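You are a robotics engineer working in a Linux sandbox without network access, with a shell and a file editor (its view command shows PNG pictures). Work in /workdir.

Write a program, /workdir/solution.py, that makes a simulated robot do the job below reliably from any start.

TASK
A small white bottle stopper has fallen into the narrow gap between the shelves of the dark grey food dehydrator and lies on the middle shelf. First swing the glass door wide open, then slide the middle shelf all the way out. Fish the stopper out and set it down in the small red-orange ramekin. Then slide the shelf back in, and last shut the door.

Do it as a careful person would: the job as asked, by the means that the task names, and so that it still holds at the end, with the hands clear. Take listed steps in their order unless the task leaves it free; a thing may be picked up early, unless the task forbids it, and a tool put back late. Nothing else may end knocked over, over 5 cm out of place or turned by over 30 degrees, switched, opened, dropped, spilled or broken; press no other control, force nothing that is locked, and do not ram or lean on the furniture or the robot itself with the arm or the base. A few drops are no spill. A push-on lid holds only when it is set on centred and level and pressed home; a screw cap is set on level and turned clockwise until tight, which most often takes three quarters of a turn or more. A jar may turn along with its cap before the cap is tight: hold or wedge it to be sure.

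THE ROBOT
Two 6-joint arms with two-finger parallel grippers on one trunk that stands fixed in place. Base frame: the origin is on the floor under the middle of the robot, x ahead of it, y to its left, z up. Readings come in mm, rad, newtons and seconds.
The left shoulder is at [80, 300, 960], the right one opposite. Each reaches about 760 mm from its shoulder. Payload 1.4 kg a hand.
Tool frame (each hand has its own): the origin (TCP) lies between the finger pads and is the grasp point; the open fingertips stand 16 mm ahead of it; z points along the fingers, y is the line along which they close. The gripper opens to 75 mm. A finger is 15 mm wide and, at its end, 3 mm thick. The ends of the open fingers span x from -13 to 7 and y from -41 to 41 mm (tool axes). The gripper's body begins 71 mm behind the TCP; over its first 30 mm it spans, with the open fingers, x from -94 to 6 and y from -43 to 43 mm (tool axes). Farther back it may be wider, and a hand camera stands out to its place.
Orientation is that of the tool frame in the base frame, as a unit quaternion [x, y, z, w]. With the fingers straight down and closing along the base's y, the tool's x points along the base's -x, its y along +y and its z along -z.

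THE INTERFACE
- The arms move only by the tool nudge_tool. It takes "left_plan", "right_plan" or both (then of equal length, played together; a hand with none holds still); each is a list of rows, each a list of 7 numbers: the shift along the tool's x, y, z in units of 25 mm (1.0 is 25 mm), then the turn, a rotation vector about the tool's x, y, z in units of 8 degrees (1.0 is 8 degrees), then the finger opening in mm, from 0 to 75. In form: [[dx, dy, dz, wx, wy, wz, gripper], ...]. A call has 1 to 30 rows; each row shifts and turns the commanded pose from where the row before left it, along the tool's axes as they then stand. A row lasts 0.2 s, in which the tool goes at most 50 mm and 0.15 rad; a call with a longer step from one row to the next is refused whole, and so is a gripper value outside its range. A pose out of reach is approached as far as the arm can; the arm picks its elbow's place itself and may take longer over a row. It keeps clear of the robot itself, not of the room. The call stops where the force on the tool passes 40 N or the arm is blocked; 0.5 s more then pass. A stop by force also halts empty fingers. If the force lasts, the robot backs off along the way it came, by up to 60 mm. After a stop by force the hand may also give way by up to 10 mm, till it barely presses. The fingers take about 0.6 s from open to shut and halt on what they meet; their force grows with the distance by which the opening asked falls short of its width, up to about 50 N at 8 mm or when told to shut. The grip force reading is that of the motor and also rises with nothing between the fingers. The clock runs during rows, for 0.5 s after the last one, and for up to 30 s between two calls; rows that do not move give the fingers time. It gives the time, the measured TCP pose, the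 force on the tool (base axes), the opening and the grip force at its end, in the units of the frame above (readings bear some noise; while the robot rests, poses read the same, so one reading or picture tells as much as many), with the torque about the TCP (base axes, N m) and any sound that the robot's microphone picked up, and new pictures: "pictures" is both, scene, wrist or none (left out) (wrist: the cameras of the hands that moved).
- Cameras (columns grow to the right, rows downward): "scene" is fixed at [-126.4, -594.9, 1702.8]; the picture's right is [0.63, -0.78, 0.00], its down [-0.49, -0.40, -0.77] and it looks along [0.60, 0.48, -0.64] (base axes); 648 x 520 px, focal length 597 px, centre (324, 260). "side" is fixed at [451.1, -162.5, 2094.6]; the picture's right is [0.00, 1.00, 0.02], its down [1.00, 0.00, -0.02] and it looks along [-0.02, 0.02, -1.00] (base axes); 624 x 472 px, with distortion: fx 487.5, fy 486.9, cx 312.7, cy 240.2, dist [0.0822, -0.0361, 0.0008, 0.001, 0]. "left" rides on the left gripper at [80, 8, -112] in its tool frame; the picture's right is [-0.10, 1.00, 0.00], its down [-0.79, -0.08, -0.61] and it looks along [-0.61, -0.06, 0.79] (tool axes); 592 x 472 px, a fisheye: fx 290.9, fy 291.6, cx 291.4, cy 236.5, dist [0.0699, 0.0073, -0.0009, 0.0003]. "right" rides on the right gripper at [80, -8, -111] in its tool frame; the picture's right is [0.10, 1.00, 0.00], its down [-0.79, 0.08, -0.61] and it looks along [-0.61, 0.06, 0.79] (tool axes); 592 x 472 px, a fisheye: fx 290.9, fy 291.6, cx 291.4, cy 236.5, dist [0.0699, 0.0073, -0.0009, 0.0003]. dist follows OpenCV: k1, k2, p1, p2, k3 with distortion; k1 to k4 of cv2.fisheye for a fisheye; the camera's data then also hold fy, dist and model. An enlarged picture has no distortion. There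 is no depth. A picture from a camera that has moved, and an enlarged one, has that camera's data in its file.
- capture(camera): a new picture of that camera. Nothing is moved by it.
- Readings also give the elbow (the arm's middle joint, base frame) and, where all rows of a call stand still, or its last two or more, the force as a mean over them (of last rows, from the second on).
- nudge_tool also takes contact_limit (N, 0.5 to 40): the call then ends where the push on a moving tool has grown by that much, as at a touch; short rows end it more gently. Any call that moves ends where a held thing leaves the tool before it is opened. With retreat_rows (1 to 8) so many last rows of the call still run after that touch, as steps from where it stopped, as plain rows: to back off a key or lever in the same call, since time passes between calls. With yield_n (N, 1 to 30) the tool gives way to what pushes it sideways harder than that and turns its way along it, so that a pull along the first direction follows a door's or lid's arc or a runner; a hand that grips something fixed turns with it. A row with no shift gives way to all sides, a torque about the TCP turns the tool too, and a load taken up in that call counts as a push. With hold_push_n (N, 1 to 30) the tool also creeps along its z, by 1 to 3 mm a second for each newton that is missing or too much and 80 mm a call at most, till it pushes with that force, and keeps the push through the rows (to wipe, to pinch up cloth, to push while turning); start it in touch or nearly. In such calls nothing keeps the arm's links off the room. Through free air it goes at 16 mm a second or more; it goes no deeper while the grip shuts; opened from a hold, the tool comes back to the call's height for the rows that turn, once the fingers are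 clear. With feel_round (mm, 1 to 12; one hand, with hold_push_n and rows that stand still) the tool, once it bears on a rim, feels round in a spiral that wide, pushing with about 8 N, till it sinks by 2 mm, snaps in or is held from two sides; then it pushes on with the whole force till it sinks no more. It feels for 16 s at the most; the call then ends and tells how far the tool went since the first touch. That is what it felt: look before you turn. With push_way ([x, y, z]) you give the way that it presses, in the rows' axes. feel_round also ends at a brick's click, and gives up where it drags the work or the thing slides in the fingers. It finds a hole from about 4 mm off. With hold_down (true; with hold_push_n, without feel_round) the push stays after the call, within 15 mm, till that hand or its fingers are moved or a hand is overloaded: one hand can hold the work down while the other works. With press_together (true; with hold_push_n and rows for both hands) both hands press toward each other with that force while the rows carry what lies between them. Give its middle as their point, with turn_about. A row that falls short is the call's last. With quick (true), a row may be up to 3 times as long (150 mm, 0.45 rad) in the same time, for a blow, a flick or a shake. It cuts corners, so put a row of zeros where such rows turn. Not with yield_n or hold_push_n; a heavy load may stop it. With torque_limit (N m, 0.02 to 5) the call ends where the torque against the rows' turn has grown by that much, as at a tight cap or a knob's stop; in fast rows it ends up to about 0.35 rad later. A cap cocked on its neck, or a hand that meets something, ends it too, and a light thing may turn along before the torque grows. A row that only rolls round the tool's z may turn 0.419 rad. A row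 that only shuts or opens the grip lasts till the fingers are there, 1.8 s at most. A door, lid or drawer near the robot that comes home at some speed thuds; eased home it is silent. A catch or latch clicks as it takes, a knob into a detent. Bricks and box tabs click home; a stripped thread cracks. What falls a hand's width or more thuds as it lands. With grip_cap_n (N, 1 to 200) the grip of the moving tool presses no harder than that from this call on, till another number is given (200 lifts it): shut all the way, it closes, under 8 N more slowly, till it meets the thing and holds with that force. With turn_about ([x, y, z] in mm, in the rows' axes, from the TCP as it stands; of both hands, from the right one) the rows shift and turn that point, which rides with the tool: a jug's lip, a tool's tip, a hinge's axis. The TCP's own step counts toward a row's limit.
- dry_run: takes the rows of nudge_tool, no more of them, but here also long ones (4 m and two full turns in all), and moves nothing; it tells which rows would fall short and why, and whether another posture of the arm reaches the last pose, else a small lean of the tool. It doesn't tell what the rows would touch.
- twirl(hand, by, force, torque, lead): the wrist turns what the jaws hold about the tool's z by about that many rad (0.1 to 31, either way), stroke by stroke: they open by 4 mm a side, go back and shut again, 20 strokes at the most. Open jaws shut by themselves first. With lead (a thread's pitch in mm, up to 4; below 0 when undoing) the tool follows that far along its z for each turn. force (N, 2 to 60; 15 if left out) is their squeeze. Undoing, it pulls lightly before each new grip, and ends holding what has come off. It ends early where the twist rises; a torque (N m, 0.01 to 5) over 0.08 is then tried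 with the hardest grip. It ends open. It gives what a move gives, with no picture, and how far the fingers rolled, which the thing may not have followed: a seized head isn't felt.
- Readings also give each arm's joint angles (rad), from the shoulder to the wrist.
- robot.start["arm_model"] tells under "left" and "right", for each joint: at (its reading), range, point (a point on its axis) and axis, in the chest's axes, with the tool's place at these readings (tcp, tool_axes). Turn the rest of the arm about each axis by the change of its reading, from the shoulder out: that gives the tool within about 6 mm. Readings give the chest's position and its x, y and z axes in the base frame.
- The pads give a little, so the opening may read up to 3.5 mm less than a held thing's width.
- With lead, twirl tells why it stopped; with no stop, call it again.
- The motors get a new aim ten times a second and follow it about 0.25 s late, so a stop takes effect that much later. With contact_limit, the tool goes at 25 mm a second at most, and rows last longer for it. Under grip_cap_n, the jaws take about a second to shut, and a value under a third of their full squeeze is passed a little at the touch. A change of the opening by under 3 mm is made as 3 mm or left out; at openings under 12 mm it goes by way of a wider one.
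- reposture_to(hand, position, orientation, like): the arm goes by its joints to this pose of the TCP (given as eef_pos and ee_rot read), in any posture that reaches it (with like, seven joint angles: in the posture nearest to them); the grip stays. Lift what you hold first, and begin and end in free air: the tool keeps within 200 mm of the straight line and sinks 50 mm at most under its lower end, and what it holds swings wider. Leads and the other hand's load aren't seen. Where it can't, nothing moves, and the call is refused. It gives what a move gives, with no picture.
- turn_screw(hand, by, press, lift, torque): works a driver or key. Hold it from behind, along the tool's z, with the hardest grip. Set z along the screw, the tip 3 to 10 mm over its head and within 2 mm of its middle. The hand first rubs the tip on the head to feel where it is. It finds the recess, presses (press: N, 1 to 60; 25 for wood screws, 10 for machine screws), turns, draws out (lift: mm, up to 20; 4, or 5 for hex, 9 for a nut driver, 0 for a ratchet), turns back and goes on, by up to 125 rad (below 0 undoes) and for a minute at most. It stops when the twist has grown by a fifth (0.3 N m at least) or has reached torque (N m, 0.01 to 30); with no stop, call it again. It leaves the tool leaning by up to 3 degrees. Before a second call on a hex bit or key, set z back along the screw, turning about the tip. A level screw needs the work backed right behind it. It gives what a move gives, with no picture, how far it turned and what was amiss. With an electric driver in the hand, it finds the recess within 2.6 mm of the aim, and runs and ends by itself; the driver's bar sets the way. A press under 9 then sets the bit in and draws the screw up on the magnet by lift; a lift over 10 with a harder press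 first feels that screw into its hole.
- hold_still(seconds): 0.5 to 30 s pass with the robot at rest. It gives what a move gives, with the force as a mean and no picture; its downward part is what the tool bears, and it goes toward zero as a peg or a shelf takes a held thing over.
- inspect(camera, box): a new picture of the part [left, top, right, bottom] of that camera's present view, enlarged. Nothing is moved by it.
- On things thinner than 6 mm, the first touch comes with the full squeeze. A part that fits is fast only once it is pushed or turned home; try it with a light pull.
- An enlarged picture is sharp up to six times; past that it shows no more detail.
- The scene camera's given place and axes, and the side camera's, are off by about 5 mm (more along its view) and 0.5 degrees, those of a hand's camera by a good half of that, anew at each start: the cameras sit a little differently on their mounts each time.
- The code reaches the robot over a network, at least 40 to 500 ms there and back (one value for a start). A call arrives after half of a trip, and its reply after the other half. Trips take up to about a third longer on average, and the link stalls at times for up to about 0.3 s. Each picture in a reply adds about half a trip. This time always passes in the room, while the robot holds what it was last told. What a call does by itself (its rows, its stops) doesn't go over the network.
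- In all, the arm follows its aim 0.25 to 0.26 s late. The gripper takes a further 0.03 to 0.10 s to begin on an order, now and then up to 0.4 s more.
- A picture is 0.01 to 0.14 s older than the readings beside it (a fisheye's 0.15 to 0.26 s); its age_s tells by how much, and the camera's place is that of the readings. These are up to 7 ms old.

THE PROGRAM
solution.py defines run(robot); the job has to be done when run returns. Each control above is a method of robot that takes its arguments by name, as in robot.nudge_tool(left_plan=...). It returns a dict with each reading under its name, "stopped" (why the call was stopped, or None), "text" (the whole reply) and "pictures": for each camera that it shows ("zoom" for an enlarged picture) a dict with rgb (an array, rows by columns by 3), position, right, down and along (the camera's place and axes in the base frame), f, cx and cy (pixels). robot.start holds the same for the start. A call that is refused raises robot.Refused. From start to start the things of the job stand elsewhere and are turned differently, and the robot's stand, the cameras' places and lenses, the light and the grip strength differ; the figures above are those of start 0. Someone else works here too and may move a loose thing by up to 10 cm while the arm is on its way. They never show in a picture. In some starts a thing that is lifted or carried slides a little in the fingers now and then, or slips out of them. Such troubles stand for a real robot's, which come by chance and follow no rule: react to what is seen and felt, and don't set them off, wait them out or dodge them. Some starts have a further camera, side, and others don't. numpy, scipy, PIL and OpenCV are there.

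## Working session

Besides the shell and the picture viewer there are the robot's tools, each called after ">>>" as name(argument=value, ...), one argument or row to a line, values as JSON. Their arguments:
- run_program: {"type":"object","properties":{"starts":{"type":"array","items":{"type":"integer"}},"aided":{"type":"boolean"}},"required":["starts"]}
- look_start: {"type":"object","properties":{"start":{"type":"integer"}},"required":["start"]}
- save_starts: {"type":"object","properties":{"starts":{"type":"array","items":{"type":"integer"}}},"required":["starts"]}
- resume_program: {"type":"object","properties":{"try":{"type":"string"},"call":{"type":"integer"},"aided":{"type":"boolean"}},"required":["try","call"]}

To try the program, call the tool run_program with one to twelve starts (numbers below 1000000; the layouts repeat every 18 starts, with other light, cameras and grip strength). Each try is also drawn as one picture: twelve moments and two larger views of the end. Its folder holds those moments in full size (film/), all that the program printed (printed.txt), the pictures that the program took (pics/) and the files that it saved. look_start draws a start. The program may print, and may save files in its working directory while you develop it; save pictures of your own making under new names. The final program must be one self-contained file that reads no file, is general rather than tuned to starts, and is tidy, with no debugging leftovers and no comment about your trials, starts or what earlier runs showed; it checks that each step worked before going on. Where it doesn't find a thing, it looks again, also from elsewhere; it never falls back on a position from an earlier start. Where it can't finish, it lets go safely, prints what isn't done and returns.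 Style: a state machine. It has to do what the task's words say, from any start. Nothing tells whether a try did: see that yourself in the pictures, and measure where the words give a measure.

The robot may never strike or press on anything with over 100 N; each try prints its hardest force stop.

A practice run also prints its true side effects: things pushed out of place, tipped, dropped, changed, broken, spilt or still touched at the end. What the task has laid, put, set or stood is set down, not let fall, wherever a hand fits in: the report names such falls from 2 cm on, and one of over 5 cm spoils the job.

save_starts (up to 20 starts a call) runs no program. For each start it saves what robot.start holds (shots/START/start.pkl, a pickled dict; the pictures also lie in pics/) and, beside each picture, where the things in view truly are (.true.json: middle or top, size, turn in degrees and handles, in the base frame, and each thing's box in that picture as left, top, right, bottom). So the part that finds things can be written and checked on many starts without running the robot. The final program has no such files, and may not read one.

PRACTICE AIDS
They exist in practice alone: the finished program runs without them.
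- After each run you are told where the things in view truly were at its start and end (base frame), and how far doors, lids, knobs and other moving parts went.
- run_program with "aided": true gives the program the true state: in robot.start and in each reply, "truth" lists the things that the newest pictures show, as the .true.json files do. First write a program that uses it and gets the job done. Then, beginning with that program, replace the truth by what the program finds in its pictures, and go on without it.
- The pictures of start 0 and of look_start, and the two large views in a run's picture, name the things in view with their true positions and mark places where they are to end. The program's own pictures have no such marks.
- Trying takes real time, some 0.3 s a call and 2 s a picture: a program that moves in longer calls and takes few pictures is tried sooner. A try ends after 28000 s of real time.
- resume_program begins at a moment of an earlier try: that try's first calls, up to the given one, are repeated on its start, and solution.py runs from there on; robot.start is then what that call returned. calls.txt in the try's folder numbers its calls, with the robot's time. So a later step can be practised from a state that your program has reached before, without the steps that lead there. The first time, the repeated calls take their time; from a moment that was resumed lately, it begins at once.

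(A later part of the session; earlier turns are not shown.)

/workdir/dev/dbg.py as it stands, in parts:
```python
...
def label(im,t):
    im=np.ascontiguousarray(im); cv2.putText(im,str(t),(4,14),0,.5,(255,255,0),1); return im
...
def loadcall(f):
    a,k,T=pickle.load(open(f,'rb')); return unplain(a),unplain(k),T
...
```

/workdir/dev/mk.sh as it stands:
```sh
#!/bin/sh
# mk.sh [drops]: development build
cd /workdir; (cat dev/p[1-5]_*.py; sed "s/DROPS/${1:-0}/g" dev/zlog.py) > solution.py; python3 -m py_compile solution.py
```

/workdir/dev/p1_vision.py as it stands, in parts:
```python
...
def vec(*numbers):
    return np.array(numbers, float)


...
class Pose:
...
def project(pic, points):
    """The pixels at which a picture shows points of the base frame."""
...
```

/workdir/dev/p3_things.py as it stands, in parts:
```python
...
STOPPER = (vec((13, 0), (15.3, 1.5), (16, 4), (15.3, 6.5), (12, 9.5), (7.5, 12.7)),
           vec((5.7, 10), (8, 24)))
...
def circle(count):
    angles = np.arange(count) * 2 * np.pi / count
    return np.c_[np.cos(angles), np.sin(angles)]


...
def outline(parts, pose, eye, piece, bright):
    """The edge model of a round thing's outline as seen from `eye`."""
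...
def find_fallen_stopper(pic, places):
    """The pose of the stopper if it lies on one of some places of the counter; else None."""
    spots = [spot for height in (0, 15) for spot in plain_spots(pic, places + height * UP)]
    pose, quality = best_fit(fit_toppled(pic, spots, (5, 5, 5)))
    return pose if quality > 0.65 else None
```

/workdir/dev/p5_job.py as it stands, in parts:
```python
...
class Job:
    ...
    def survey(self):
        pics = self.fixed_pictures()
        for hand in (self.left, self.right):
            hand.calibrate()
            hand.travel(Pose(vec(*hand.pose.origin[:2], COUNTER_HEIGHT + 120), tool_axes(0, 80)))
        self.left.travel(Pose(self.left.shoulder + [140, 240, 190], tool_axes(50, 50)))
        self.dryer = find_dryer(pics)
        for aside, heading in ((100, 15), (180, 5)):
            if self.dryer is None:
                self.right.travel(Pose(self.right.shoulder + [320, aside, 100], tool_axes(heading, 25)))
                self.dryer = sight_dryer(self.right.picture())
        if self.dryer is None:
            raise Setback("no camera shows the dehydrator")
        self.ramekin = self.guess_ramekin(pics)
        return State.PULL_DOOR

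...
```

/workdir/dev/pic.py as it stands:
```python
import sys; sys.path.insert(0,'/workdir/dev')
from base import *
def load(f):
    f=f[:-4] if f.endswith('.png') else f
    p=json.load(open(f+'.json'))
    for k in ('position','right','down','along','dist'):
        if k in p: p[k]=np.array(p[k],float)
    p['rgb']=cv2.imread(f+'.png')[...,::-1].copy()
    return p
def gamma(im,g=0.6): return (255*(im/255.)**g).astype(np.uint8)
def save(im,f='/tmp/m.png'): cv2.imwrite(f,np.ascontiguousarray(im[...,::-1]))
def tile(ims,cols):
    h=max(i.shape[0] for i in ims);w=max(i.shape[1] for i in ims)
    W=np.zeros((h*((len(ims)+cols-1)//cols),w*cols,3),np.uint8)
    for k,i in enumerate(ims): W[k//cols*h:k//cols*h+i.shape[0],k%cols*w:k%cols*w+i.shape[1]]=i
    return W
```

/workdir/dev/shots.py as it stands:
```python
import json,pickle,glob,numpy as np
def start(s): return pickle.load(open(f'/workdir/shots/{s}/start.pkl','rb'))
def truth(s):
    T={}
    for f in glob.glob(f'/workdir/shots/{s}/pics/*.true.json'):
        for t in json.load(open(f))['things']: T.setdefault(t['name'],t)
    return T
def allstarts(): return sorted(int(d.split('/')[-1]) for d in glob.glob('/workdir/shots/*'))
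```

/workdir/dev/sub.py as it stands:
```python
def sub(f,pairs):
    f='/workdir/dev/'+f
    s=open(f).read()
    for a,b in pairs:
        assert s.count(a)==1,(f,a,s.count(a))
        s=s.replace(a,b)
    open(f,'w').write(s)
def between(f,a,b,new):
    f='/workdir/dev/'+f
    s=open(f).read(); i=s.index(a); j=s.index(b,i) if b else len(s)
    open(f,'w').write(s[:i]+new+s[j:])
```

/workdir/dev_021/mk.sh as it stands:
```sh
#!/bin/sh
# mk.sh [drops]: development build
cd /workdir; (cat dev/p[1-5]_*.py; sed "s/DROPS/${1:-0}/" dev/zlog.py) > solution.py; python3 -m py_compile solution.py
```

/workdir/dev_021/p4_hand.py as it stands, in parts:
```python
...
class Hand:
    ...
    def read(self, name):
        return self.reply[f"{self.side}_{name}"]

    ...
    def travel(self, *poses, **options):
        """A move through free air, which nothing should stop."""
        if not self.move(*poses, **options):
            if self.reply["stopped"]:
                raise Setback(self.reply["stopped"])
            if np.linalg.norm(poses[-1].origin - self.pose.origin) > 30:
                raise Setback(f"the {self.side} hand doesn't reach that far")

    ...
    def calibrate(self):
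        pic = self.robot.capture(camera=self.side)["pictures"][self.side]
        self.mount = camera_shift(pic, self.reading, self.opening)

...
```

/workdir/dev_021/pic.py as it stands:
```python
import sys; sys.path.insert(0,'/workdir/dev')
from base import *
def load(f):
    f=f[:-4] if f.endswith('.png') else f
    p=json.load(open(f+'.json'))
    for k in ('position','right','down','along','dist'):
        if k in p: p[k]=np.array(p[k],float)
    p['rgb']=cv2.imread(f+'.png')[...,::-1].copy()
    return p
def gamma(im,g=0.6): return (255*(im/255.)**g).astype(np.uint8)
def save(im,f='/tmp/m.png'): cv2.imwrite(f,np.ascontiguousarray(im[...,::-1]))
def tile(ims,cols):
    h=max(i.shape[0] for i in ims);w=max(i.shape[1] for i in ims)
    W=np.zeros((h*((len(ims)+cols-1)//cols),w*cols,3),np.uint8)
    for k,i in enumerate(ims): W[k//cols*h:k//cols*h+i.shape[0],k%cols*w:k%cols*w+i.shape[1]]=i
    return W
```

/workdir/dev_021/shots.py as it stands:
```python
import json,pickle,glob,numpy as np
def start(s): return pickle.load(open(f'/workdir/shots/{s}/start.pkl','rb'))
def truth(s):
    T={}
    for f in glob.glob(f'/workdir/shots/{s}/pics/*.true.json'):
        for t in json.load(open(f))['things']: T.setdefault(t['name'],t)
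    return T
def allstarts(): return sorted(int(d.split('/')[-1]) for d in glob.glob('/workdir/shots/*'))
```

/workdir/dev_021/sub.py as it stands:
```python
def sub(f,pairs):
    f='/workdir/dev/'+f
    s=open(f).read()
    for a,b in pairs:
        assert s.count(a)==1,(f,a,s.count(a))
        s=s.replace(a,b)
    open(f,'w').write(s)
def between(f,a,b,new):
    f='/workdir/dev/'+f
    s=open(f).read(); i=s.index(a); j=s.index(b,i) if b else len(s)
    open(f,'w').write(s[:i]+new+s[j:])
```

```bash
cd /workdir; cat > /tmp/e.py <<'E'
exec(open('/workdir/dev/sub.py').read())
sub('p5_job.py',[('''            hand.calibrate()
            hand.travel(Pose(vec(*hand''','''            hand.calibrate()
        for hand in (self.left, self.right):
            hand.travel(Pose(vec(*hand''')])
E
python3 /tmp/e.py; sh dev/mk.sh 1; cat > dev/lint.py <<'E'
import ast,sys,builtins,re
src=open(sys.argv[1]).read(); t=ast.parse(src)
defs=set(); uses=set()
for n in ast.walk(t):
    if isinstance(n,(ast.FunctionDef,ast.ClassDef)): defs.add(n.name)
    elif isinstance(n,ast.arg): defs.add(n.arg)
    elif isinstance(n,ast.alias): defs.add((n.asname or n.name).split('.')[0])
    elif isinstance(n,ast.ExceptHandler) and n.name: defs.add(n.name)
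    elif isinstance(n,ast.Name): (defs if isinstance(n.ctx,ast.Store) else uses).add(n.id)
attrs={n.attr for n in ast.walk(t) if isinstance(n,ast.Attribute) and isinstance(n.ctx,ast.Load)}
print('undefined',uses-defs-set(dir(builtins)))
print('unused',defs-uses-attrs)
stored={n.attr for n in ast.walk(t) if isinstance(n,ast.Attribute) and isinstance(n.ctx,ast.Store)}
print('attrs never read',stored-attrs)
for f in ast.walk(t):
    if isinstance(f,ast.FunctionDef):
        st={n.id for n in ast.walk(f) if isinstance(n,ast.Name) and isinstance(n.ctx,ast.Store)}|{a.arg for a in ast.walk(f) if isinstance(a,ast.arg)}
        ld={n.id for n in ast.walk(f) if isinstance(n,ast.Name) and isinstance(n.ctx,ast.Load)}
        if st-ld-{'_','self'}: print(f.name,'unused locals',st-ld-{'_','self'})
print('long lines',[i+1 for i,l in enumerate(src.split('\n')) if len(l)>110], 'lines',src.count('\n'))
E
cat dev/p[1-5]_*.py > /tmp/final.py; python3 dev/lint.py /tmp/final.py
```

```text
undefined set()
unused {'__init__', '_', 'pull_door', 'check', '__matmul__', 'carry', 'shut_door', 'survey', 'pick', 'push_door', 'push_shelf', 'pull_shelf', 'swing_door'}
attrs never read set()
cross_over unused locals {'x'}
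shut_door unused locals {'gain'}
long lines [556, 868, 941, 995, 1002, 1060, 1119] lines 1241
```

>>> run_program(
  starts=[33,26,29,24,21,34],
  aided=true,
)

```text
start 33: the program ran to its end; ended at 257 s after 149 calls; force stops 0; side effects: none; picture: runs/023_start33/film.png
truly, at the start (base frame, mm): dehydrator door middle [586.0, -24.0, 1034.0], turned to 0.0 degrees (shut 0.0, open 110.0); middle drying tray middle [711.0, -20.0, 1024.0], slid to 0.0 (shut 0.0, open 180.0); bottle stopper middle [647.0, -20.0, 1038.0], turned 90.0 degrees; ramekin middle [739.0, -407.0, 935.0], turned -105.0 degrees; apple ring middle [506.0, -326.0, 928.0], turned -90.0 degrees; apple ring middle [506.0, -254.0, 928.0], turned -90.0 degrees; blue fruit board middle [542.0, -290.0, 919.0], turned -90.0 degrees; apple ring middle [578.0, -326.0, 928.0], turned -90.0 degrees; apple ring middle [578.0, -254.0, 928.0], turned -90.0 degrees; linen chest top drawer middle [607.0, 296.0, 768.0], slid to 0.0 (shut 0.0, open 400.0); bowl cabinet drawer middle [608.0, -221.0, 769.0], slid to 0.0 (shut 0.0, open 400.0); popcorn bowl middle [642.0, 310.0, 960.0], turned -90.0 degrees; smoothie glass middle [480.0, 630.0, 979.0], turned 90.0 degrees; linen chest second drawer middle [607.0, 296.0, 603.0], slid to -0.0 (shut 0.0, open 400.0)
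truly, at the end (base frame, mm): dehydrator door middle [586.0, -24.0, 1034.0], turned to -0.0 degrees (shut 0.0, open 110.0); middle drying tray middle [711.0, -20.0, 1024.0], slid to 0.0 (shut 0.0, open 180.0); bottle stopper middle [744.0, -402.0, 933.0], turned 67.0 degrees; ramekin middle [739.0, -407.0, 935.0], turned -105.0 degrees; apple ring middle [506.0, -254.0, 928.0], turned -90.0 degrees; apple ring middle [506.0, -326.0, 928.0], turned -90.0 degrees; blue fruit board middle [542.0, -290.0, 919.0], turned -90.0 degrees; apple ring middle [578.0, -254.0, 928.0], turned -90.0 degrees; apple ring middle [578.0, -326.0, 928.0], turned -90.0 degrees; dehydrator power key middle [589.0, 30.0, 1171.0], slid to -0.0 (shut 0.0, open 3.0); top drying tray middle [711.0, -20.0, 1084.0], slid to 0.0 (shut 0.0, open 180.0); bottom drying tray middle [711.0, -20.0, 964.0], slid to 0.0 (shut 0.0, open 180.0); bowl cabinet drawer middle [608.0, -221.0, 769.0], slid to 0.0 (shut 0.0, open 400.0); smoothie glass middle [480.0, 630.0, 979.0], turned 90.0 degrees; food dehydrator middle [742.0, -20.0, 1056.0], turned -90.0 degrees; popcorn bowl middle [642.0, 310.0, 960.0], turned -90.0 degrees
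truly, parts that move: dehydrator door turns from 0 (shut) to 110 (open) degrees: 0 at the start, 0 to 110 on the way, -0 at the end; middle drying tray slides from 0 (shut) to 180 (open) mm: 0 at the start, 0 to 180 on the way, 0 at the end; linen chest top drawer slides from 0 (shut) to 400 (open) mm: 0 at the start, 0 to 0 on the way, 0 at the end; bowl cabinet drawer slides from 0 (shut) to 400 (open) mm: 0 at the start, 0 to 0 on the way, 0 at the end; linen chest second drawer slides from 0 (shut) to 400 (open) mm: -0 at the start, -0 to -0 on the way, -0 at the end; dehydrator power key slides from 0 (shut) to 3 (open) mm: -0 at the start, -0 to -0 on the way, -0 at the end; stand mixer beater turns from 0 (shut) to 180 (open) degrees: 0 at the start, 0 to 0 on the way, 0 at the end; top drying tray slides from 0 (shut) to 180 (open) mm: 0 at the start, 0 to 0 on the way, 0 at the end
Setback in trying to carry the stopper to the ramekin: practice drop
The job is done.

start 26: the program ran to its end; ended at 115 s after 99 calls; force stops 0; side effects: bottle stopper was dropped, not set down; picture: runs/023_start26/film.png
truly, at the start (base frame, mm): dehydrator door middle [586.0, -24.0, 1034.0], turned to 0.0 degrees (shut 0.0, open 110.0); middle drying tray middle [711.0, -20.0, 1024.0], slid to 0.0 (shut 0.0, open 180.0); bottle stopper middle [647.0, -20.0, 1038.0], turned 90.0 degrees; ramekin middle [785.0, -376.0, 935.0], turned -54.0 degrees; apple ring middle [506.0, -326.0, 928.0], turned -90.0 degrees; apple ring middle [506.0, -254.0, 928.0], turned -90.0 degrees; blue fruit board middle [542.0, -290.0, 919.0], turned -90.0 degrees; apple ring middle [578.0, -326.0, 928.0], turned -90.0 degrees; apple ring middle [578.0,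 -254.0, 928.0], turned -90.0 degrees; linen chest top drawer middle [607.0, 296.0, 768.0], slid to 0.0 (shut 0.0, open 400.0); bowl cabinet drawer middle [608.0, -221.0, 769.0], slid to 0.0 (shut 0.0, open 400.0); popcorn bowl middle [642.0, 310.0, 960.0], turned -90.0 degrees; smoothie glass middle [480.0, 630.0, 979.0], turned 90.0 degrees; linen chest second drawer middle [607.0, 296.0, 603.0], slid to -0.0 (shut 0.0, open 400.0)
truly, at the end (base frame, mm): dehydrator door middle [445.0, 181.0, 1034.0], turned to 110.0 degrees (shut 0.0, open 110.0); middle drying tray middle [531.0, -20.0, 1024.0], slid to 180.0 (shut 0.0, open 180.0); bottle stopper middle [512.0, -173.0, 926.0], turned -176.0 degrees; ramekin middle [785.0, -376.0, 935.0], turned -54.0 degrees; apple ring middle [506.0, -254.0, 928.0], turned -90.0 degrees; apple ring middle [578.0, -254.0, 928.0], turned -90.0 degrees; blue fruit board middle [542.0, -290.0, 919.0], turned -90.0 degrees; apple ring middle [506.0, -326.0, 928.0], turned -90.0 degrees; apple ring middle [578.0, -326.0, 928.0], turned -90.0 degrees; dehydrator power key middle [589.0, 30.0, 1171.0], slid to -0.0 (shut 0.0, open 3.0); bowl cabinet drawer middle [608.0, -221.0, 769.0], slid to 0.0 (shut 0.0, open 400.0); top drying tray middle [711.0, -20.0, 1084.0], slid to 0.0 (shut 0.0, open 180.0); bottom drying tray middle [711.0, -20.0, 964.0], slid to 0.0 (shut 0.0, open 180.0); smoothie glass middle [480.0, 630.0, 979.0], turned 90.0 degrees; food dehydrator middle [742.0, -20.0, 1056.0], turned -90.0 degrees
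truly, parts that move: dehydrator door turns from 0 (shut) to 110 (open) degrees: 0 at the start, 0 to 110 on the way, 110 at the end; middle drying tray slides from 0 (shut) to 180 (open) mm: 0 at the start, 0 to 180 on the way, 180 at the end; linen chest top drawer slides from 0 (shut) to 400 (open) mm: 0 at the start, 0 to 0 on the way, 0 at the end; bowl cabinet drawer slides from 0 (shut) to 400 (open) mm: 0 at the start, 0 to 0 on the way, 0 at the end; linen chest second drawer slides from 0 (shut) to 400 (open) mm: -0 at the start, -0 to -0 on the way, -0 at the end; dehydrator power key slides from 0 (shut) to 3 (open) mm: -0 at the start, -0 to -0 on the way, -0 at the end; top drying tray slides from 0 (shut) to 180 (open) mm: 0 at the start, 0 to 0 on the way, 0 at the end; bottom drying tray slides from 0 (shut) to 180 (open) mm: 0 at the start, 0 to 0 on the way, 0 at the end
Setback in trying to carry the stopper to the ramekin: practice drop
Setback in trying to take the stopper: the stopper lies out of reach
Setback in trying to take the stopper: the stopper lies out of reach
Setback in trying to take the stopper: the stopper lies out of reach
Setback in trying to take the stopper: the stopper is lost from view
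Not done: find the stopper; take the stopper; carry the stopper to the ramekin; set the stopper down in the ramekin; see that the stopper lies in the ramekin; slide the shelf back in; swing the door back; shut the door.

start 29: the program ran to its end; ended at 220 s after 157 calls; force stops 0; side effects: none; picture: runs/023_start29/film.png
truly, at the start (base frame, mm): dehydrator door middle [586.0, -24.0, 1034.0], turned to 0.0 degrees (shut 0.0, open 110.0); middle drying tray middle [711.0, -20.0, 1024.0], slid to 0.0 (shut 0.0, open 180.0); bottle stopper middle [647.0, -20.0, 1038.0], turned 90.0 degrees; ramekin middle [785.0, -412.0, 935.0], turned 154.0 degrees; apple ring middle [506.0, -326.0, 928.0], turned -90.0 degrees; apple ring middle [506.0, -254.0, 928.0], turned -90.0 degrees; blue fruit board middle [542.0, -290.0, 919.0], turned -90.0 degrees; apple ring middle [578.0, -326.0, 928.0], turned -90.0 degrees; apple ring middle [578.0, -254.0, 928.0], turned -90.0 degrees; linen chest top drawer middle [607.0, 296.0, 768.0], slid to 0.0 (shut 0.0, open 400.0); bowl cabinet drawer middle [608.0, -221.0, 769.0], slid to 0.0 (shut 0.0, open 400.0); popcorn bowl middle [642.0, 310.0, 960.0], turned -90.0 degrees; smoothie glass middle [480.0, 630.0, 979.0], turned 90.0 degrees; linen chest second drawer middle [607.0, 296.0, 603.0], slid to -0.0 (shut 0.0, open 400.0)
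truly, at the end (base frame, mm): dehydrator door middle [586.0, -24.0, 1034.0], turned to -0.0 degrees (shut 0.0, open 110.0); middle drying tray middle [711.0, -20.0, 1024.0], slid to 0.0 (shut 0.0, open 180.0); bottle stopper middle [780.0, -407.0, 933.0], turned 62.0 degrees; ramekin middle [785.0, -412.0, 935.0], turned 154.0 degrees; apple ring middle [489.0, -257.0, 928.0], turned -90.0 degrees; apple ring middle [506.0, -326.0, 928.0], turned -90.0 degrees; blue fruit board middle [542.0, -290.0, 919.0], turned -90.0 degrees; apple ring middle [585.0, -244.0, 928.0], turned -92.0 degrees; apple ring middle [578.0, -326.0, 928.0], turned -90.0 degrees; dehydrator power key middle [589.0, 30.0, 1171.0], slid to -0.0 (shut 0.0, open 3.0); top drying tray middle [711.0, -20.0, 1084.0], slid to 0.0 (shut 0.0, open 180.0); bottom drying tray middle [711.0, -20.0, 964.0], slid to 0.0 (shut 0.0, open 180.0); bowl cabinet drawer middle [608.0, -221.0, 769.0], slid to 0.0 (shut 0.0, open 400.0); smoothie glass middle [480.0, 630.0, 979.0], turned 90.0 degrees; food dehydrator middle [742.0, -20.0, 1056.0], turned -90.0 degrees; popcorn bowl middle [642.0, 310.0, 960.0], turned -90.0 degrees
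truly, parts that move: dehydrator door turns from 0 (shut) to 110 (open) degrees: 0 at the start, 0 to 109.9 on the way, -0 at the end; middle drying tray slides from 0 (shut) to 180 (open) mm: 0 at the start, 0 to 180 on the way, 0 at the end; linen chest top drawer slides from 0 (shut) to 400 (open) mm: 0 at the start, 0 to 0 on the way, 0 at the end; bowl cabinet drawer slides from 0 (shut) to 400 (open) mm: 0 at the start, 0 to 0 on the way, 0 at the end; linen chest second drawer slides from 0 (shut) to 400 (open) mm: -0 at the start, -0 to -0 on the way, -0 at the end; dehydrator power key slides from 0 (shut) to 3 (open) mm: -0 at the start, -0 to -0 on the way, -0 at the end; top drying tray slides from 0 (shut) to 180 (open) mm: 0 at the start, 0 to 0 on the way, 0 at the end; bottom drying tray slides from 0 (shut) to 180 (open) mm: 0 at the start, 0 to 0 on the way, 0 at the end
Setback in trying to carry the stopper to the ramekin: practice drop
The job is done.

start 24: the program ran to its end; ended at 223 s after 156 calls; force stops 0; side effects: none; picture: runs/023_start24/film.png
truly, at the start (base frame, mm): dehydrator door middle [586.0, -24.0, 1034.0], turned to 0.0 degrees (shut 0.0, open 110.0); middle drying tray middle [711.0, -20.0, 1024.0], slid to 0.0 (shut 0.0, open 180.0); bottle stopper middle [647.0, -20.0, 1038.0], turned 90.0 degrees; ramekin middle [762.0, -275.0, 935.0], turned -159.0 degrees; apple ring middle [506.0, -326.0, 928.0], turned -90.0 degrees; apple ring middle [506.0, -254.0, 928.0], turned -90.0 degrees; blue fruit board middle [542.0, -290.0, 919.0], turned -90.0 degrees; apple ring middle [578.0, -326.0, 928.0], turned -90.0 degrees; apple ring middle [578.0, -254.0, 928.0], turned -90.0 degrees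; linen chest top drawer middle [607.0, 296.0, 768.0], slid to 0.0 (shut 0.0, open 400.0); bowl cabinet drawer middle [608.0, -221.0, 769.0], slid to 0.0 (shut 0.0, open 400.0); popcorn bowl middle [642.0, 310.0, 960.0], turned -90.0 degrees; smoothie glass middle [480.0, 630.0, 979.0], turned 90.0 degrees; linen chest second drawer middle [607.0, 296.0, 603.0], slid to -0.0 (shut 0.0, open 400.0)
truly, at the end (base frame, mm): dehydrator door middle [586.0, -24.0, 1034.0], turned to -0.0 degrees (shut 0.0, open 110.0); middle drying tray middle [711.0, -20.0, 1024.0], slid to 0.0 (shut 0.0, open 180.0); bottle stopper middle [756.0, -272.0, 933.0], turned 58.0 degrees; ramekin middle [762.0, -275.0, 935.0], turned -159.0 degrees; apple ring middle [506.0, -254.0, 928.0], turned -90.0 degrees; apple ring middle [506.0, -326.0, 928.0], turned -90.0 degrees; blue fruit board middle [542.0, -290.0, 919.0], turned -90.0 degrees; apple ring middle [578.0, -254.0, 928.0], turned -90.0 degrees; apple ring middle [578.0, -326.0, 928.0], turned -90.0 degrees; dehydrator power key middle [589.0, 30.0, 1171.0], slid to -0.0 (shut 0.0, open 3.0); top drying tray middle [711.0, -20.0, 1084.0], slid to 0.0 (shut 0.0, open 180.0); smoothie glass middle [480.0, 630.0, 979.0], turned 90.0 degrees; bottom drying tray middle [711.0, -20.0, 964.0], slid to 0.0 (shut 0.0, open 180.0); bowl cabinet drawer middle [608.0, -221.0, 769.0], slid to 0.0 (shut 0.0, open 400.0); food dehydrator middle [742.0, -20.0, 1056.0], turned -90.0 degrees; popcorn bowl middle [642.0, 310.0, 960.0], turned -90.0 degrees
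truly, parts that move: dehydrator door turns from 0 (shut) to 110 (open) degrees: 0 at the start, 0 to 110 on the way, -0 at the end; middle drying tray slides from 0 (shut) to 180 (open) mm: 0 at the start, 0 to 180 on the way, 0 at the end; linen chest top drawer slides from 0 (shut) to 400 (open) mm: 0 at the start, 0 to 0 on the way, 0 at the end; bowl cabinet drawer slides from 0 (shut) to 400 (open) mm: 0 at the start, 0 to 0 on the way, 0 at the end; linen chest second drawer slides from 0 (shut) to 400 (open) mm: -0 at the start, -0 to -0 on the way, -0 at the end; dehydrator power key slides from 0 (shut) to 3 (open) mm: -0 at the start, -0 to -0 on the way, -0 at the end; top drying tray slides from 0 (shut) to 180 (open) mm: 0 at the start, 0 to 0 on the way, 0 at the end; bottom drying tray slides from 0 (shut) to 180 (open) mm: 0 at the start, 0 to 0 on the way, 0 at the end
Setback in trying to carry the stopper to the ramekin: practice drop
The job is done.

start 21: the program ran to its end; ended at 304 s after 180 calls; force stops 0; side effects: none; picture: runs/023_start21/film.png
truly, at the start (base frame, mm): dehydrator door middle [636.0, -74.0, 1034.0], turned to 0.0 degrees (shut 0.0, open 110.0); middle drying tray middle [761.0, -70.0, 1024.0], slid to 0.0 (shut 0.0, open 180.0); bottle stopper middle [697.0, -70.0, 1038.0], turned 90.0 degrees; ramekin middle [767.0, -318.0, 935.0], turned 177.0 degrees; apple ring middle [556.0, -304.0, 928.0], turned -90.0 degrees; apple ring middle [556.0, -376.0, 928.0], turned -90.0 degrees; blue fruit board middle [592.0, -340.0, 919.0], turned -90.0 degrees; apple ring middle [628.0, -304.0, 928.0], turned -90.0 degrees; apple ring middle [628.0, -376.0, 928.0], turned -90.0 degrees; bowl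 cabinet drawer middle [658.0, -271.0, 769.0], slid to 0.0 (shut 0.0, open 400.0); linen chest top drawer middle [657.0, 246.0, 768.0], slid to 0.0 (shut 0.0, open 400.0); popcorn bowl middle [692.0, 260.0, 960.0], turned -90.0 degrees; smoothie glass middle [530.0, 580.0, 979.0], turned 90.0 degrees; linen chest second drawer middle [657.0, 246.0, 603.0], slid to -0.0 (shut 0.0, open 400.0); frother start key middle [730.0, 540.0, 938.0], slid to -0.0 (shut 0.0, open 3.0); bottom drying tray middle [761.0, -70.0, 964.0], slid to 0.0 (shut 0.0, open 180.0)
truly, at the end (base frame, mm): dehydrator door middle [636.0, -74.0, 1034.0], turned to -0.0 degrees (shut 0.0, open 110.0); middle drying tray middle [760.0, -70.0, 1024.0], slid to 0.6 (shut 0.0, open 180.0); bottle stopper middle [757.0, -316.0, 933.0], turned -59.0 degrees; ramekin middle [767.0, -318.0, 935.0], turned 176.0 degrees; apple ring middle [554.0, -304.0, 928.0], turned -89.0 degrees; apple ring middle [620.0, -293.0, 928.0], turned -93.0 degrees; apple ring middle [556.0, -376.0, 928.0], turned -90.0 degrees; blue fruit board middle [592.0, -340.0, 919.0], turned -90.0 degrees; apple ring middle [628.0, -376.0, 928.0], turned -90.0 degrees; dehydrator power key middle [639.0, -20.0, 1171.0], slid to -0.0 (shut 0.0, open 3.0); top drying tray middle [761.0, -70.0, 1084.0], slid to 0.0 (shut 0.0, open 180.0); bottom drying tray middle [761.0, -70.0, 964.0], slid to 0.0 (shut 0.0, open 180.0); bowl cabinet drawer middle [658.0, -271.0, 769.0], slid to 0.0 (shut 0.0, open 400.0); smoothie glass middle [530.0, 580.0, 979.0], turned 90.0 degrees; food dehydrator middle [792.0, -70.0, 1056.0], turned -90.0 degrees
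truly, parts that move: dehydrator door turns from 0 (shut) to 110 (open) degrees: 0 at the start, 0 to 110 on the way, -0 at the end; middle drying tray slides from 0 (shut) to 180 (open) mm: 0 at the start, 0 to 180 on the way, 0.6 at the end; bowl cabinet drawer slides from 0 (shut) to 400 (open) mm: 0 at the start, 0 to 0 on the way, 0 at the end; linen chest top drawer slides from 0 (shut) to 400 (open) mm: 0 at the start, 0 to 0 on the way, 0 at the end; linen chest second drawer slides from 0 (shut) to 400 (open) mm: -0 at the start, -0 to -0 on the way, -0 at the end; frother start key slides from 0 (shut) to 3 (open) mm: -0 at the start, -0 to -0 on the way, -0 at the end; bottom drying tray slides from 0 (shut) to 180 (open) mm: 0 at the start, 0 to 0 on the way, 0 at the end; dehydrator power key slides from 0 (shut) to 3 (open) mm: -0 at the start, -0 to -0 on the way, -0 at the end
Setback in trying to set the stopper down in the ramekin: practice drop
The job is done.

start 34: the program ran to its end; ended at 250 s after 152 calls; force stops 0; side effects: none; picture: runs/023_start34/film.png
truly, at the start (base frame, mm): dehydrator door middle [686.0, -24.0, 1034.0], turned to 0.0 degrees (shut 0.0, open 110.0); middle drying tray middle [811.0, -20.0, 1024.0], slid to 0.0 (shut 0.0, open 180.0); bottle stopper middle [747.0, -20.0, 1038.0], turned 90.0 degrees; ramekin middle [816.0, -400.0, 935.0], turned 179.0 degrees; apple ring middle [606.0, -326.0, 928.0], turned -90.0 degrees; apple ring middle [606.0, -254.0, 928.0], turned -90.0 degrees; blue fruit board middle [642.0, -290.0, 919.0], turned -90.0 degrees; apple ring middle [678.0, -326.0, 928.0], turned -90.0 degrees; apple ring middle [678.0, -254.0, 928.0], turned -90.0 degrees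; linen chest top drawer middle [707.0, 296.0, 768.0], slid to 0.0 (shut 0.0, open 400.0); bowl cabinet drawer middle [708.0, -221.0, 769.0], slid to 0.0 (shut 0.0, open 400.0); popcorn bowl middle [742.0, 310.0, 960.0], turned -90.0 degrees; smoothie glass middle [580.0, 630.0, 979.0], turned 90.0 degrees; linen chest second drawer middle [707.0, 296.0, 603.0], slid to -0.0 (shut 0.0, open 400.0); strawberry middle [81.0, -594.0, 934.0], turned 46.0 degrees; berry bowl middle [70.0, -600.0, 932.0], turned -180.0 degrees
truly, at the end (base frame, mm): dehydrator door middle [686.0, -24.0, 1034.0], turned to -0.0 degrees (shut 0.0, open 110.0); middle drying tray middle [810.0, -20.0, 1024.0], slid to 1.2 (shut 0.0, open 180.0); bottle stopper middle [811.0, -393.0, 933.0], turned -25.0 degrees; ramekin middle [816.0, -400.0, 935.0], turned 179.0 degrees; apple ring middle [606.0, -254.0, 928.0], turned -90.0 degrees; apple ring middle [606.0, -326.0, 928.0], turned -90.0 degrees; blue fruit board middle [642.0, -290.0, 919.0], turned -90.0 degrees; apple ring middle [678.0, -254.0, 928.0], turned -90.0 degrees; apple ring middle [678.0, -326.0, 928.0], turned -90.0 degrees; dehydrator power key middle [689.0, 30.0, 1171.0], slid to -0.0 (shut 0.0, open 3.0); top drying tray middle [811.0, -20.0, 1084.0], slid to 0.0 (shut 0.0, open 180.0); bottom drying tray middle [811.0, -20.0, 964.0], slid to 0.0 (shut 0.0, open 180.0); bowl cabinet drawer middle [708.0, -221.0, 769.0], slid to 0.0 (shut 0.0, open 400.0); food dehydrator middle [842.0, -20.0, 1056.0], turned -90.0 degrees; smoothie glass middle [580.0, 630.0, 979.0], turned 90.0 degrees
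truly, parts that move: dehydrator door turns from 0 (shut) to 110 (open) degrees: 0 at the start, 0 to 110 on the way, -0 at the end; middle drying tray slides from 0 (shut) to 180 (open) mm: 0 at the start, 0 to 180 on the way, 1.2 at the end; linen chest top drawer slides from 0 (shut) to 400 (open) mm: 0 at the start, 0 to 0 on the way, 0 at the end; bowl cabinet drawer slides from 0 (shut) to 400 (open) mm: 0 at the start, 0 to 0 on the way, 0 at the end; linen chest second drawer slides from 0 (shut) to 400 (open) mm: -0 at the start, -0 to -0 on the way, -0 at the end; dehydrator power key slides from 0 (shut) to 3 (open) mm: -0 at the start, -0 to -0 on the way, -0 at the end; stand mixer beater turns from 0 (shut) to 180 (open) degrees: 0 at the start, 0 to 0 on the way, 0 at the end; top drying tray slides from 0 (shut) to 180 (open) mm: 0 at the start, 0 to 0 on the way, 0 at the end
Setback in trying to carry the stopper to the ramekin: practice drop
The job is done.
```

```bash
cd /workdir; ls runs | tail -7; for s in 26 29 21; do echo "#### $s"; sed -n '/^DROP/,/State.PUSH_SHELF/p' runs/023_start$s/log.txt | grep -v "dry_run\|  at \|fit_stopper\|capture\|fit_ramekin" | cut -c1-210 | head -42; done
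```

```text
022_start4
023_start21
023_start24
023_start26
023_start29
023_start33
023_start34
#### 26
DROP 1
63 r 1 t 86.9 [470.4, -206.9, 1093.7] F [2.2, 0.6, 1.5] g 24.7 0.1 [110.0, 180.0, [504.0, -182.0, 930.0], 90, [785.0, -376.0, 935.0]] ['heard: thud']
64 r 1 t 88.5 [471.4, -206.4, 1094.7] F [-2.4, -0.4, -3.9] g 0.0 39.9 [110.0, 180.0, [512.0, -173.0, 926.0], 112, [785.0, -376.0, 935.0]] 
65 r 1 t 89.3 [471.1, -206.4, 1094.6] F [0.2, 0.6, -0.6] g 0.0 39.2 [110.0, 180.0, [512.0, -173.0, 926.0], 112, [785.0, -376.0, 935.0]] 
66 r 1 t 90.5 [470.3, -207.0, 1094.1] F [-0.7, 0.0, -2.4] g 23.9 0.1 [110.0, 180.0, [512.0, -173.0, 926.0], 112, [785.0, -376.0, 935.0]] 
67 r 4 t 91.8 [433.4, -215.7, 1120.2] F [1.1, 0.9, -0.7] g 23.9 0.1 [110.0, 180.0, [512.0, -173.0, 926.0], 112, [785.0, -376.0, 935.0]] 
== State.SEARCH
71 r 3 t 93.3 [421.9, -261.8, 1078.8] F [-5.9, 0.2, -6.3] g 40.0 0.2 [110.0, 180.0, [512.0, -173.0, 926.0], 112, [785.0, -376.0, 935.0]] 
    find_fallen_stopper [ 496.6 -202.   930.6] 0.8s
== State.PICK
74 r 5 t 97.0 [393.1, -263.6, 1112.9] F [1.2, 0.2, -3.2] g 40.0 0.1 [110.0, 180.0, [512.0, -173.0, 926.0], 112, [785.0, -376.0, 935.0]] 
== State.SEARCH
78 r 2 t 98.2 [419.9, -261.5, 1082.9] F [-2.9, -0.7, -0.6] g 40.0 0.1 [110.0, 180.0, [512.0, -173.0, 926.0], 112, [785.0, -376.0, 935.0]] 
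    find_fallen_stopper [ 495.2 -200.   931.2] 0.8s
== State.PICK
81 r 5 t 102.0 [392.4, -263.5, 1114.4] F [-0.8, 0.3, -1.8] g 40.0 0.1 [110.0, 180.0, [512.0, -173.0, 926.0], 112, [785.0, -376.0, 935.0]] 
== State.SEARCH
85 r 2 t 103.2 [423.4, -260.8, 1081.4] F [0.7, -0.9, 2.0] g 40.0 0.1 [110.0, 180.0, [512.0, -173.0, 926.0], 112, [785.0, -376.0, 935.0]] 
    find_fallen_stopper [ 498.9 -191.3  928.6] 0.8s
== State.PICK
88 r 5 t 107.0 [395.7, -262.9, 1114.6] F [-1.4, -1.5, -2.9] g 40.0 0.1 [110.0, 180.0, [512.0, -173.0, 926.0], 112, [785.0, -376.0, 935.0]] 
== State.SEARCH
92 r 2 t 108.1 [423.0, -261.1, 1082.4] F [0.2, -0.4, 1.8] g 40.0 0.1 [110.0, 180.0, [512.0, -173.0, 926.0], 112, [785.0, -376.0, 935.0]] 
    find_fallen_stopper [ 478.8 -206.2  945.8] 0.8s
== State.PICK
96 r 7 t 112.4 [482.3, -197.9, 996.5] F [-7.4, -2.5, -3.2] g 56.0 0.1 [110.0, 180.0, [512.0, -173.0, 926.0], 112, [785.0, -376.0, 935.0]] 
    find_fallen_stopper None 0.1s
99 r 5 t 115.5 [464.5, -194.5, 1034.9] F [-1.7, -1.0, -3.1] g 56.0 0.0 [110.0, 180.0, [512.0, -173.0, 926.0], 112, [785.0, -376.0, 935.0]] 
#### 29
DROP 2
65 r 1 t 92.0 [494.2, -260.6, 1083.4] F [-2.7, 0.0, -1.2] g 23.9 0.0 [109.9, 180.0, [549.0, -243.0, 944.0], 111, [785.0, -412.0, 935.0]] ['heard: thud']
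66 r 1 t 94.0 [495.1, -260.8, 1084.6] F [-2.8, 0.3, -1.8] g 0.0 0.0 [109.9, 180.0, [549.0, -243.0, 944.0], 111, [785.0, -412.0, 935.0]] 
67 r 1 t 94.9 [495.1, -260.8, 1084.6] F [-2.8, 0.1, -1.6] g 0.0 0.1 [109.9, 180.0, [549.0, -243.0, 944.0], 111, [785.0, -412.0, 935.0]] 
68 r 1 t 95.9 [495.1, -260.8, 1084.6] F [-3.6, -0.2, -2.0] g 23.9 0.0 [109.9, 180.0, [549.0, -243.0, 944.0], 111, [785.0, -412.0, 935.0]] 
69 r 5 t 97.5 [458.5, -264.6, 1110.8] F [0.4, 1.2, -0.9] g 23.9 0.2 [109.9, 180.0, [549.0, -243.0, 944.0], 111, [785.0, -412.0, 935.0]] 
== State.SEARCH
73 r 3 t 99.0 [429.1, -267.1, 1068.6] F [0.7, -0.1, -0.4] g 40.0 0.0 [109.9, 180.0, [549.0, -243.0, 944.0], 111, [785.0, -412.0, 935.0]] 
    find_fallen_stopper [ 541.2 -249.   939.6] 0.8s
== State.PICK
77 r 8 t 103.6 [537.4, -247.9, 988.6] F [-11.9, -2.2, -5.4] g 55.9 0.1 [109.9, 180.0, [549.0, -243.0, 944.0], 111, [785.0, -412.0, 935.0]] 
    find_fallen_stopper [ 544.5 -248.7  940.7] 0.8s
80 r 5 t 107.6 [546.8, -244.1, 955.7] F [3.9, -0.1, 3.1] g 55.9 0.1 [109.9, 180.0, [549.0, -243.0, 944.0], 111, [785.0, -412.0, 935.0]] 
81 r 2 t 108.6 [547.4, -243.2, 950.0] F [3.5, -0.2, 4.2] g 55.9 0.1 [109.9, 180.0, [550.0, -243.0, 944.0], 112, [785.0, -412.0, 935.0]] 
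82 r 1 t 109.4 [547.5, -242.8, 949.5] F [5.3, 0.0, 6.7] g 55.9 0.1 [109.9, 180.0, [550.0, -243.0, 944.0], 112, [785.0, -412.0, 935.0]] 
83 r 1 t 110.2 [547.4, -242.7, 949.2] F [5.6, 0.0, 7.1] g 55.9 0.2 [109.9, 180.0, [550.0, -243.0, 944.0], 112, [785.0, -412.0, 935.0]] 
84 r 1 t 111.0 [547.5, -242.4, 948.9] F [3.8, 0.4, 7.1] g 55.9 0.0 [109.9, 180.0, [550.0, -243.0, 944.0], 112, [785.0, -412.0, 935.0]] 
85 r 1 t 111.8 [547.5, -242.4, 948.9] F [4.0, 0.2, 7.1] g 55.9 0.2 [109.9, 180.0, [550.0, -243.0, 944.0], 112, [785.0, -412.0, 935.0]] 
86 r 1 t 112.6 [547.4, -242.0, 948.5] F [3.2, -0.7, 7.5] g 55.9 0.7 [109.9, 180.0, [550.0, -243.0, 944.0], 112, [785.0, -412.0, 935.0]] 
89 r 1 t 115.0 [547.7, -241.8, 948.3] F [-1.7, -0.8, 6.0] g 55.9 0.0 [109.9, 180.0, [551.0, -243.0, 944.0], 111, [785.0, -412.0, 935.0]] 
90 r 1 t 115.9 [547.9, -241.5, 948.0] F [-11.5, -3.2, 2.0] g 56.2 0.3 [109.9, 180.0, [551.0, -243.0, 944.0], 111, [785.0, -412.0, 935.0]] 
91 r 1 t 116.7 [548.5, -241.1, 948.3] F [-6.5, -3.4, 3.6] g 56.2 0.8 [109.9, 180.0, [551.0, -242.0, 944.0], 111, [785.0, -412.0, 935.0]] 
92 r 1 t 120.2 [553.5, -241.6, 949.5] F [-3.1, -0.5, 4.3] g 23.9 16.2 [109.9, 180.0, [549.0, -243.0, 941.0], 89, [785.0, -412.0, 935.0]] 
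93 r 5 t 122.1 [540.3, -236.9, 949.7] F [-0.4, -0.2, -0.8] g 14.3 16.5 [109.9, 180.0, [530.0, -240.0, 941.0], 34, [785.0, -412.0, 935.0]] ['stopped in row 4 (right hand): the held thing left the tool; the comma
== State.CARRY
95 r 7 t 124.2 [481.0, -245.2, 1071.7] F [-2.9, -0.3, -4.0] g 14.3 16.8 [109.9, 180.0, [471.0, -248.0, 1064.0], 35, [785.0, -412.0, 935.0]] 
97 r 10 t 127.0 [581.5, -377.3, 1071.1] F [2.1, -0.2, -0.2] g 14.3 16.7 [109.9, 180.0, [579.0, -375.0, 1056.0], 5, [785.0, -412.0, 935.0]] 
    find_ramekin [ 796.  -431.4  899.4] 0.7s
    find_clutter 336 0.0s
== State.PLACE
101 r 5 t 131.0 [690.4, -404.8, 1030.7] F [-12.5, 3.2, -2.7] g 14.3 16.9 [109.9, 180.0, [689.0, -403.0, 1015.0], 10, [785.0, -412.0, 935.0]] 
    find_ramekin [ 786.8 -428.2  907.9] 0.8s
105 r 7 t 135.9 [759.3, -421.9, 1005.2] F [-16.8, 2.9, -2.0] g 14.3 16.9 [109.9, 180.0, [758.0, -431.0, 988.0], 34, [785.0, -412.0, 935.0]] 
108 r 5 t 139.4 [766.1, -415.2, 986.7] F [5.6, -0.8, 0.6] g 14.3 15.8 [109.9, 180.0, [765.0, -425.0, 968.0], 34, [785.0, -412.0, 935.0]] 
109 r 1 t 140.2 [767.1, -414.1, 987.8] F [-0.5, -0.6, 1.2] g 14.3 16.1 [109.9, 180.0, [766.0, -423.0, 970.0], 34, [785.0, -412.0, 935.0]] 
110 r 1 t 141.1 [766.6, -413.5, 980.5] F [3.0, -0.8, 2.0] g 14.3 16.5 [109.9, 180.0, [766.0, -423.0, 962.0], 34, [785.0, -412.0, 935.0]] 
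RELEASE true [-19. -11.  27.] pitch 22.0
111 r 1 t 142.1 [766.6, -413.5, 980.3] F [-3.5, -0.7, -0.2] g 26.3 0.2 [109.9, 180.0, [780.0, -407.0, 933.0], 0, [785.0, -412.0, 935.0]] 
112 r 6 t 143.9 [754.8, -410.4, 1010.3] F [1.7, -0.7, -0.9] g 26.3 0.0 [109.9, 180.0, [780.0, -407.0, 933.0], 0, [785.0, -412.0, 935.0]] 
== State.CHECK
114 r 8 t 146.4 [706.1, -444.9, 1097.7] F [11.9, -2.2, 2.4] g 26.3 0.0 [109.9, 180.0, [780.0, -407.0, 933.0], 0, [785.0, -412.0, 935.0]] 
    find_ramekin [ 786.8 -424.7  906.3] 0.5s
#### 21
DROP 4
77 r 1 t 126.8 [564.2, -313.3, 1079.9] F [-3.2, -0.1, -2.5] g 23.8 0.1 [110.0, 180.0, [620.0, -307.0, 944.0], 112, [767.0, -318.0, 935.0]] ['heard: thud']
78 r 1 t 128.9 [566.1, -313.5, 1081.3] F [-4.1, 0.3, -2.4] g 0.0 39.0 [110.0, 180.0, [620.0, -307.0, 944.0], 112, [767.0, -318.0, 935.0]] 
79 r 1 t 130.0 [566.1, -313.5, 1081.4] F [-3.5, -0.2, -1.2] g 0.0 39.1 [110.0, 180.0, [620.0, -307.0, 944.0], 112, [767.0, -318.0, 935.0]] 
80 r 1 t 131.3 [566.1, -313.4, 1081.5] F [-2.0, 0.2, -0.8] g 24.0 0.1 [110.0, 180.0, [620.0, -307.0, 944.0], 112, [767.0, -318.0, 935.0]] 
81 r 5 t 133.2 [525.9, -312.4, 1104.5] F [3.0, -0.3, -1.0] g 24.0 0.0 [110.0, 180.0, [620.0, -307.0, 944.0], 112, [767.0, -318.0, 935.0]] 
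== State.CHECK
83 r 15 t 137.5 [722.9, -355.9, 1126.5] F [-11.5, 1.2, -4.7] g 24.0 0.1 [110.0, 180.0, [620.0, -307.0, 944.0], 112, [767.0, -318.0, 935.0]] 
    find_ramekin [ 771.7 -324.7  915.8] 0.5s
    holds_stopper False 0.0s
87 r 6 t 142.8 [696.7, -401.7, 1071.1] F [10.5, -1.2, 2.2] g 24.0 0.0 [110.0, 180.0, [620.0, -307.0, 944.0], 112, [767.0, -318.0, 935.0]] 
    find_ramekin [ 766.8 -325.2  915.9] 0.4s
    holds_stopper False 0.0s
== State.SEARCH
95 r 1 t 148.5 [696.2, -402.2, 1085.2] F [-11.4, 1.9, -4.5] g 24.0 0.1 [110.0, 180.0, [620.0, -307.0, 944.0], 112, [767.0, -318.0, 935.0]] 
96 r 18 t 153.1 [563.0, -329.4, 1075.8] F [-7.8, 1.6, -6.4] g 40.0 0.0 [110.0, 180.0, [620.0, -307.0, 944.0], 112, [767.0, -318.0, 935.0]] 
    find_fallen_stopper [ 630.8 -320.4  938.5] 0.8s
== State.PICK
100 r 11 t 159.7 [623.5, -319.9, 1002.5] F [-0.8, -0.3, 2.7] g 56.0 0.0 [110.0, 180.0, [620.0, -307.0, 944.0], 112, [767.0, -318.0, 935.0]] 
    find_fallen_stopper [ 617.  -310.3  940.5] 0.9s
104 r 2 t 164.6 [609.8, -311.0, 986.4] F [8.9, -0.9, 2.4] g 56.0 0.1 [110.0, 180.0, [620.0, -307.0, 944.0], 112, [767.0, -318.0, 935.0]] 
    find_fallen_stopper [ 618.3 -309.5  941.9] 1.0s
107 r 5 t 169.7 [618.8, -309.0, 970.9] F [-4.0, 0.1, 0.5] g 56.0 0.0 [110.0, 180.0, [620.0, -307.0, 944.0], 112, [767.0, -318.0, 935.0]] 
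108 r 2 t 171.0 [621.6, -307.4, 963.4] F [3.3, 0.3, 3.5] g 56.0 0.0 [110.0, 180.0, [621.0, -307.0, 944.0], 112, [767.0, -318.0, 935.0]] 
109 r 1 t 172.2 [622.5, -307.4, 963.2] F [5.8, -0.7, 4.7] g 56.0 0.1 [110.0, 180.0, [622.0, -307.0, 944.0], 112, [767.0, -318.0, 935.0]] 
110 r 1 t 173.3 [622.1, -307.2, 963.1] F [5.5, -1.1, 4.2] g 56.0 0.2 [110.0, 180.0, [622.0, -307.0, 944.0], 112, [767.0, -318.0, 935.0]] 
111 r 1 t 174.4 [621.8, -306.9, 963.0] F [6.3, -1.1, 3.5] g 56.0 0.1 [110.0, 180.0, [622.0, -307.0, 944.0], 112, [767.0, -318.0, 935.0]] 
112 r 1 t 175.4 [621.3, -306.9, 963.0] F [6.0, -0.8, 4.7] g 56.0 0.5 [110.0, 180.0, [622.0, -307.0, 944.0], 112, [767.0, -318.0, 935.0]] 
115 r 1 t 180.6 [620.1, -309.0, 962.8] F [10.2, -1.6, 5.2] g 29.5 19.8 [110.0, 180.0, [626.0, -309.0, 944.0], 112, [767.0, -318.0, 935.0]] 
116 r 5 t 182.5 [592.0, -304.3, 971.5] F [3.1, -0.1, -2.1] g 29.5 19.6 [110.0, 180.0, [596.0, -304.0, 952.0], 116, [767.0, -318.0, 935.0]] 
== State.CARRY
118 r 9 t 185.6 [572.9, -303.2, 1088.4] F [-12.2, 1.1, -8.0] g 29.5 19.5 [110.0, 180.0, [576.0, -302.0, 1070.0], 116, [767.0, -318.0, 935.0]] 
120 r 10 t 188.8 [546.1, -312.9, 1088.5] F [7.7, -2.0, 3.9] g 29.5 19.8 [110.0, 180.0, [555.0, -312.0, 1066.0], 101, [767.0, -318.0, 935.0]] 
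    find_ramekin [ 796.2 -317.3  921.2] 0.9s
    find_clutter 234 0.0s
== State.PLACE
124 r 6 t 194.4 [690.5, -312.0, 1066.3] F [-14.7, -0.4, -5.3] g 29.5 20.2 [110.0, 180.0, [701.0, -313.0, 1044.0], 96, [767.0, -318.0, 935.0]] 
    find_ramekin [ 773.6 -317.   919.1] 0.9s
128 r 12 t 201.5 [752.5, -314.8, 1028.4] F [-0.4, 0.2, -1.1] g 29.5 19.0 [110.0, 180.0, [758.0, -316.0, 1003.0], 108, [767.0, -318.0, 935.0]] 
131 r 6 t 206.0 [762.3, -313.9, 1007.1] F [-6.8, -0.1, -1.2] g 29.5 19.6 [110.0, 180.0, [766.0, -315.0, 982.0], 108, [767.0, -318.0, 935.0]] 
132 r 1 t 207.1 [763.7, -314.0, 1001.7] F [-9.8, -1.1, -1.6] g 29.5 19.7 [110.0, 180.0, [767.0, -315.0, 976.0], 108, [767.0, -318.0, 935.0]] 
133 r 2 t 208.4 [764.1, -313.5, 984.3] F [10.8, -0.8, 1.5] g 29.5 19.1 [110.0, 180.0, [769.0, -315.0, 958.0], 109, [767.0, -318.0, 935.0]] 
```

```bash
cd /workdir; cat > /tmp/t14.py <<'E'
exec(open('/workdir/dev/dbg.py').read())
ims=[]
for d in sys.argv[1:]:
    for fn in sorted(glob.glob(f'runs/{d}/*find_fallen_stopper.pkl'))[:3]:
        a,k,T=loadcall(fn); p=a[0]; pose=find_fallen_stopper(*a)
        im=gamma(p['rgb'],.8).copy()
        if pose is not None:
            for e in project(p,outline(STOPPER,pose,p['position'],4,False)[:,0]): cv2.circle(im,tuple(np.int32(e)),1,(0,255,0),-1)
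        ims.append(label(cv2.resize(im[::-1,::-1],None,fx=.7,fy=.7,interpolation=cv2.INTER_AREA),fn[9:-24]))
save(tile(ims,4))
E
python3 /tmp/t14.py 023_start26 023_start29 023_start24 023_start21 023_start34 2>&1 | grep -v Warn
```

```text
(no output)
```

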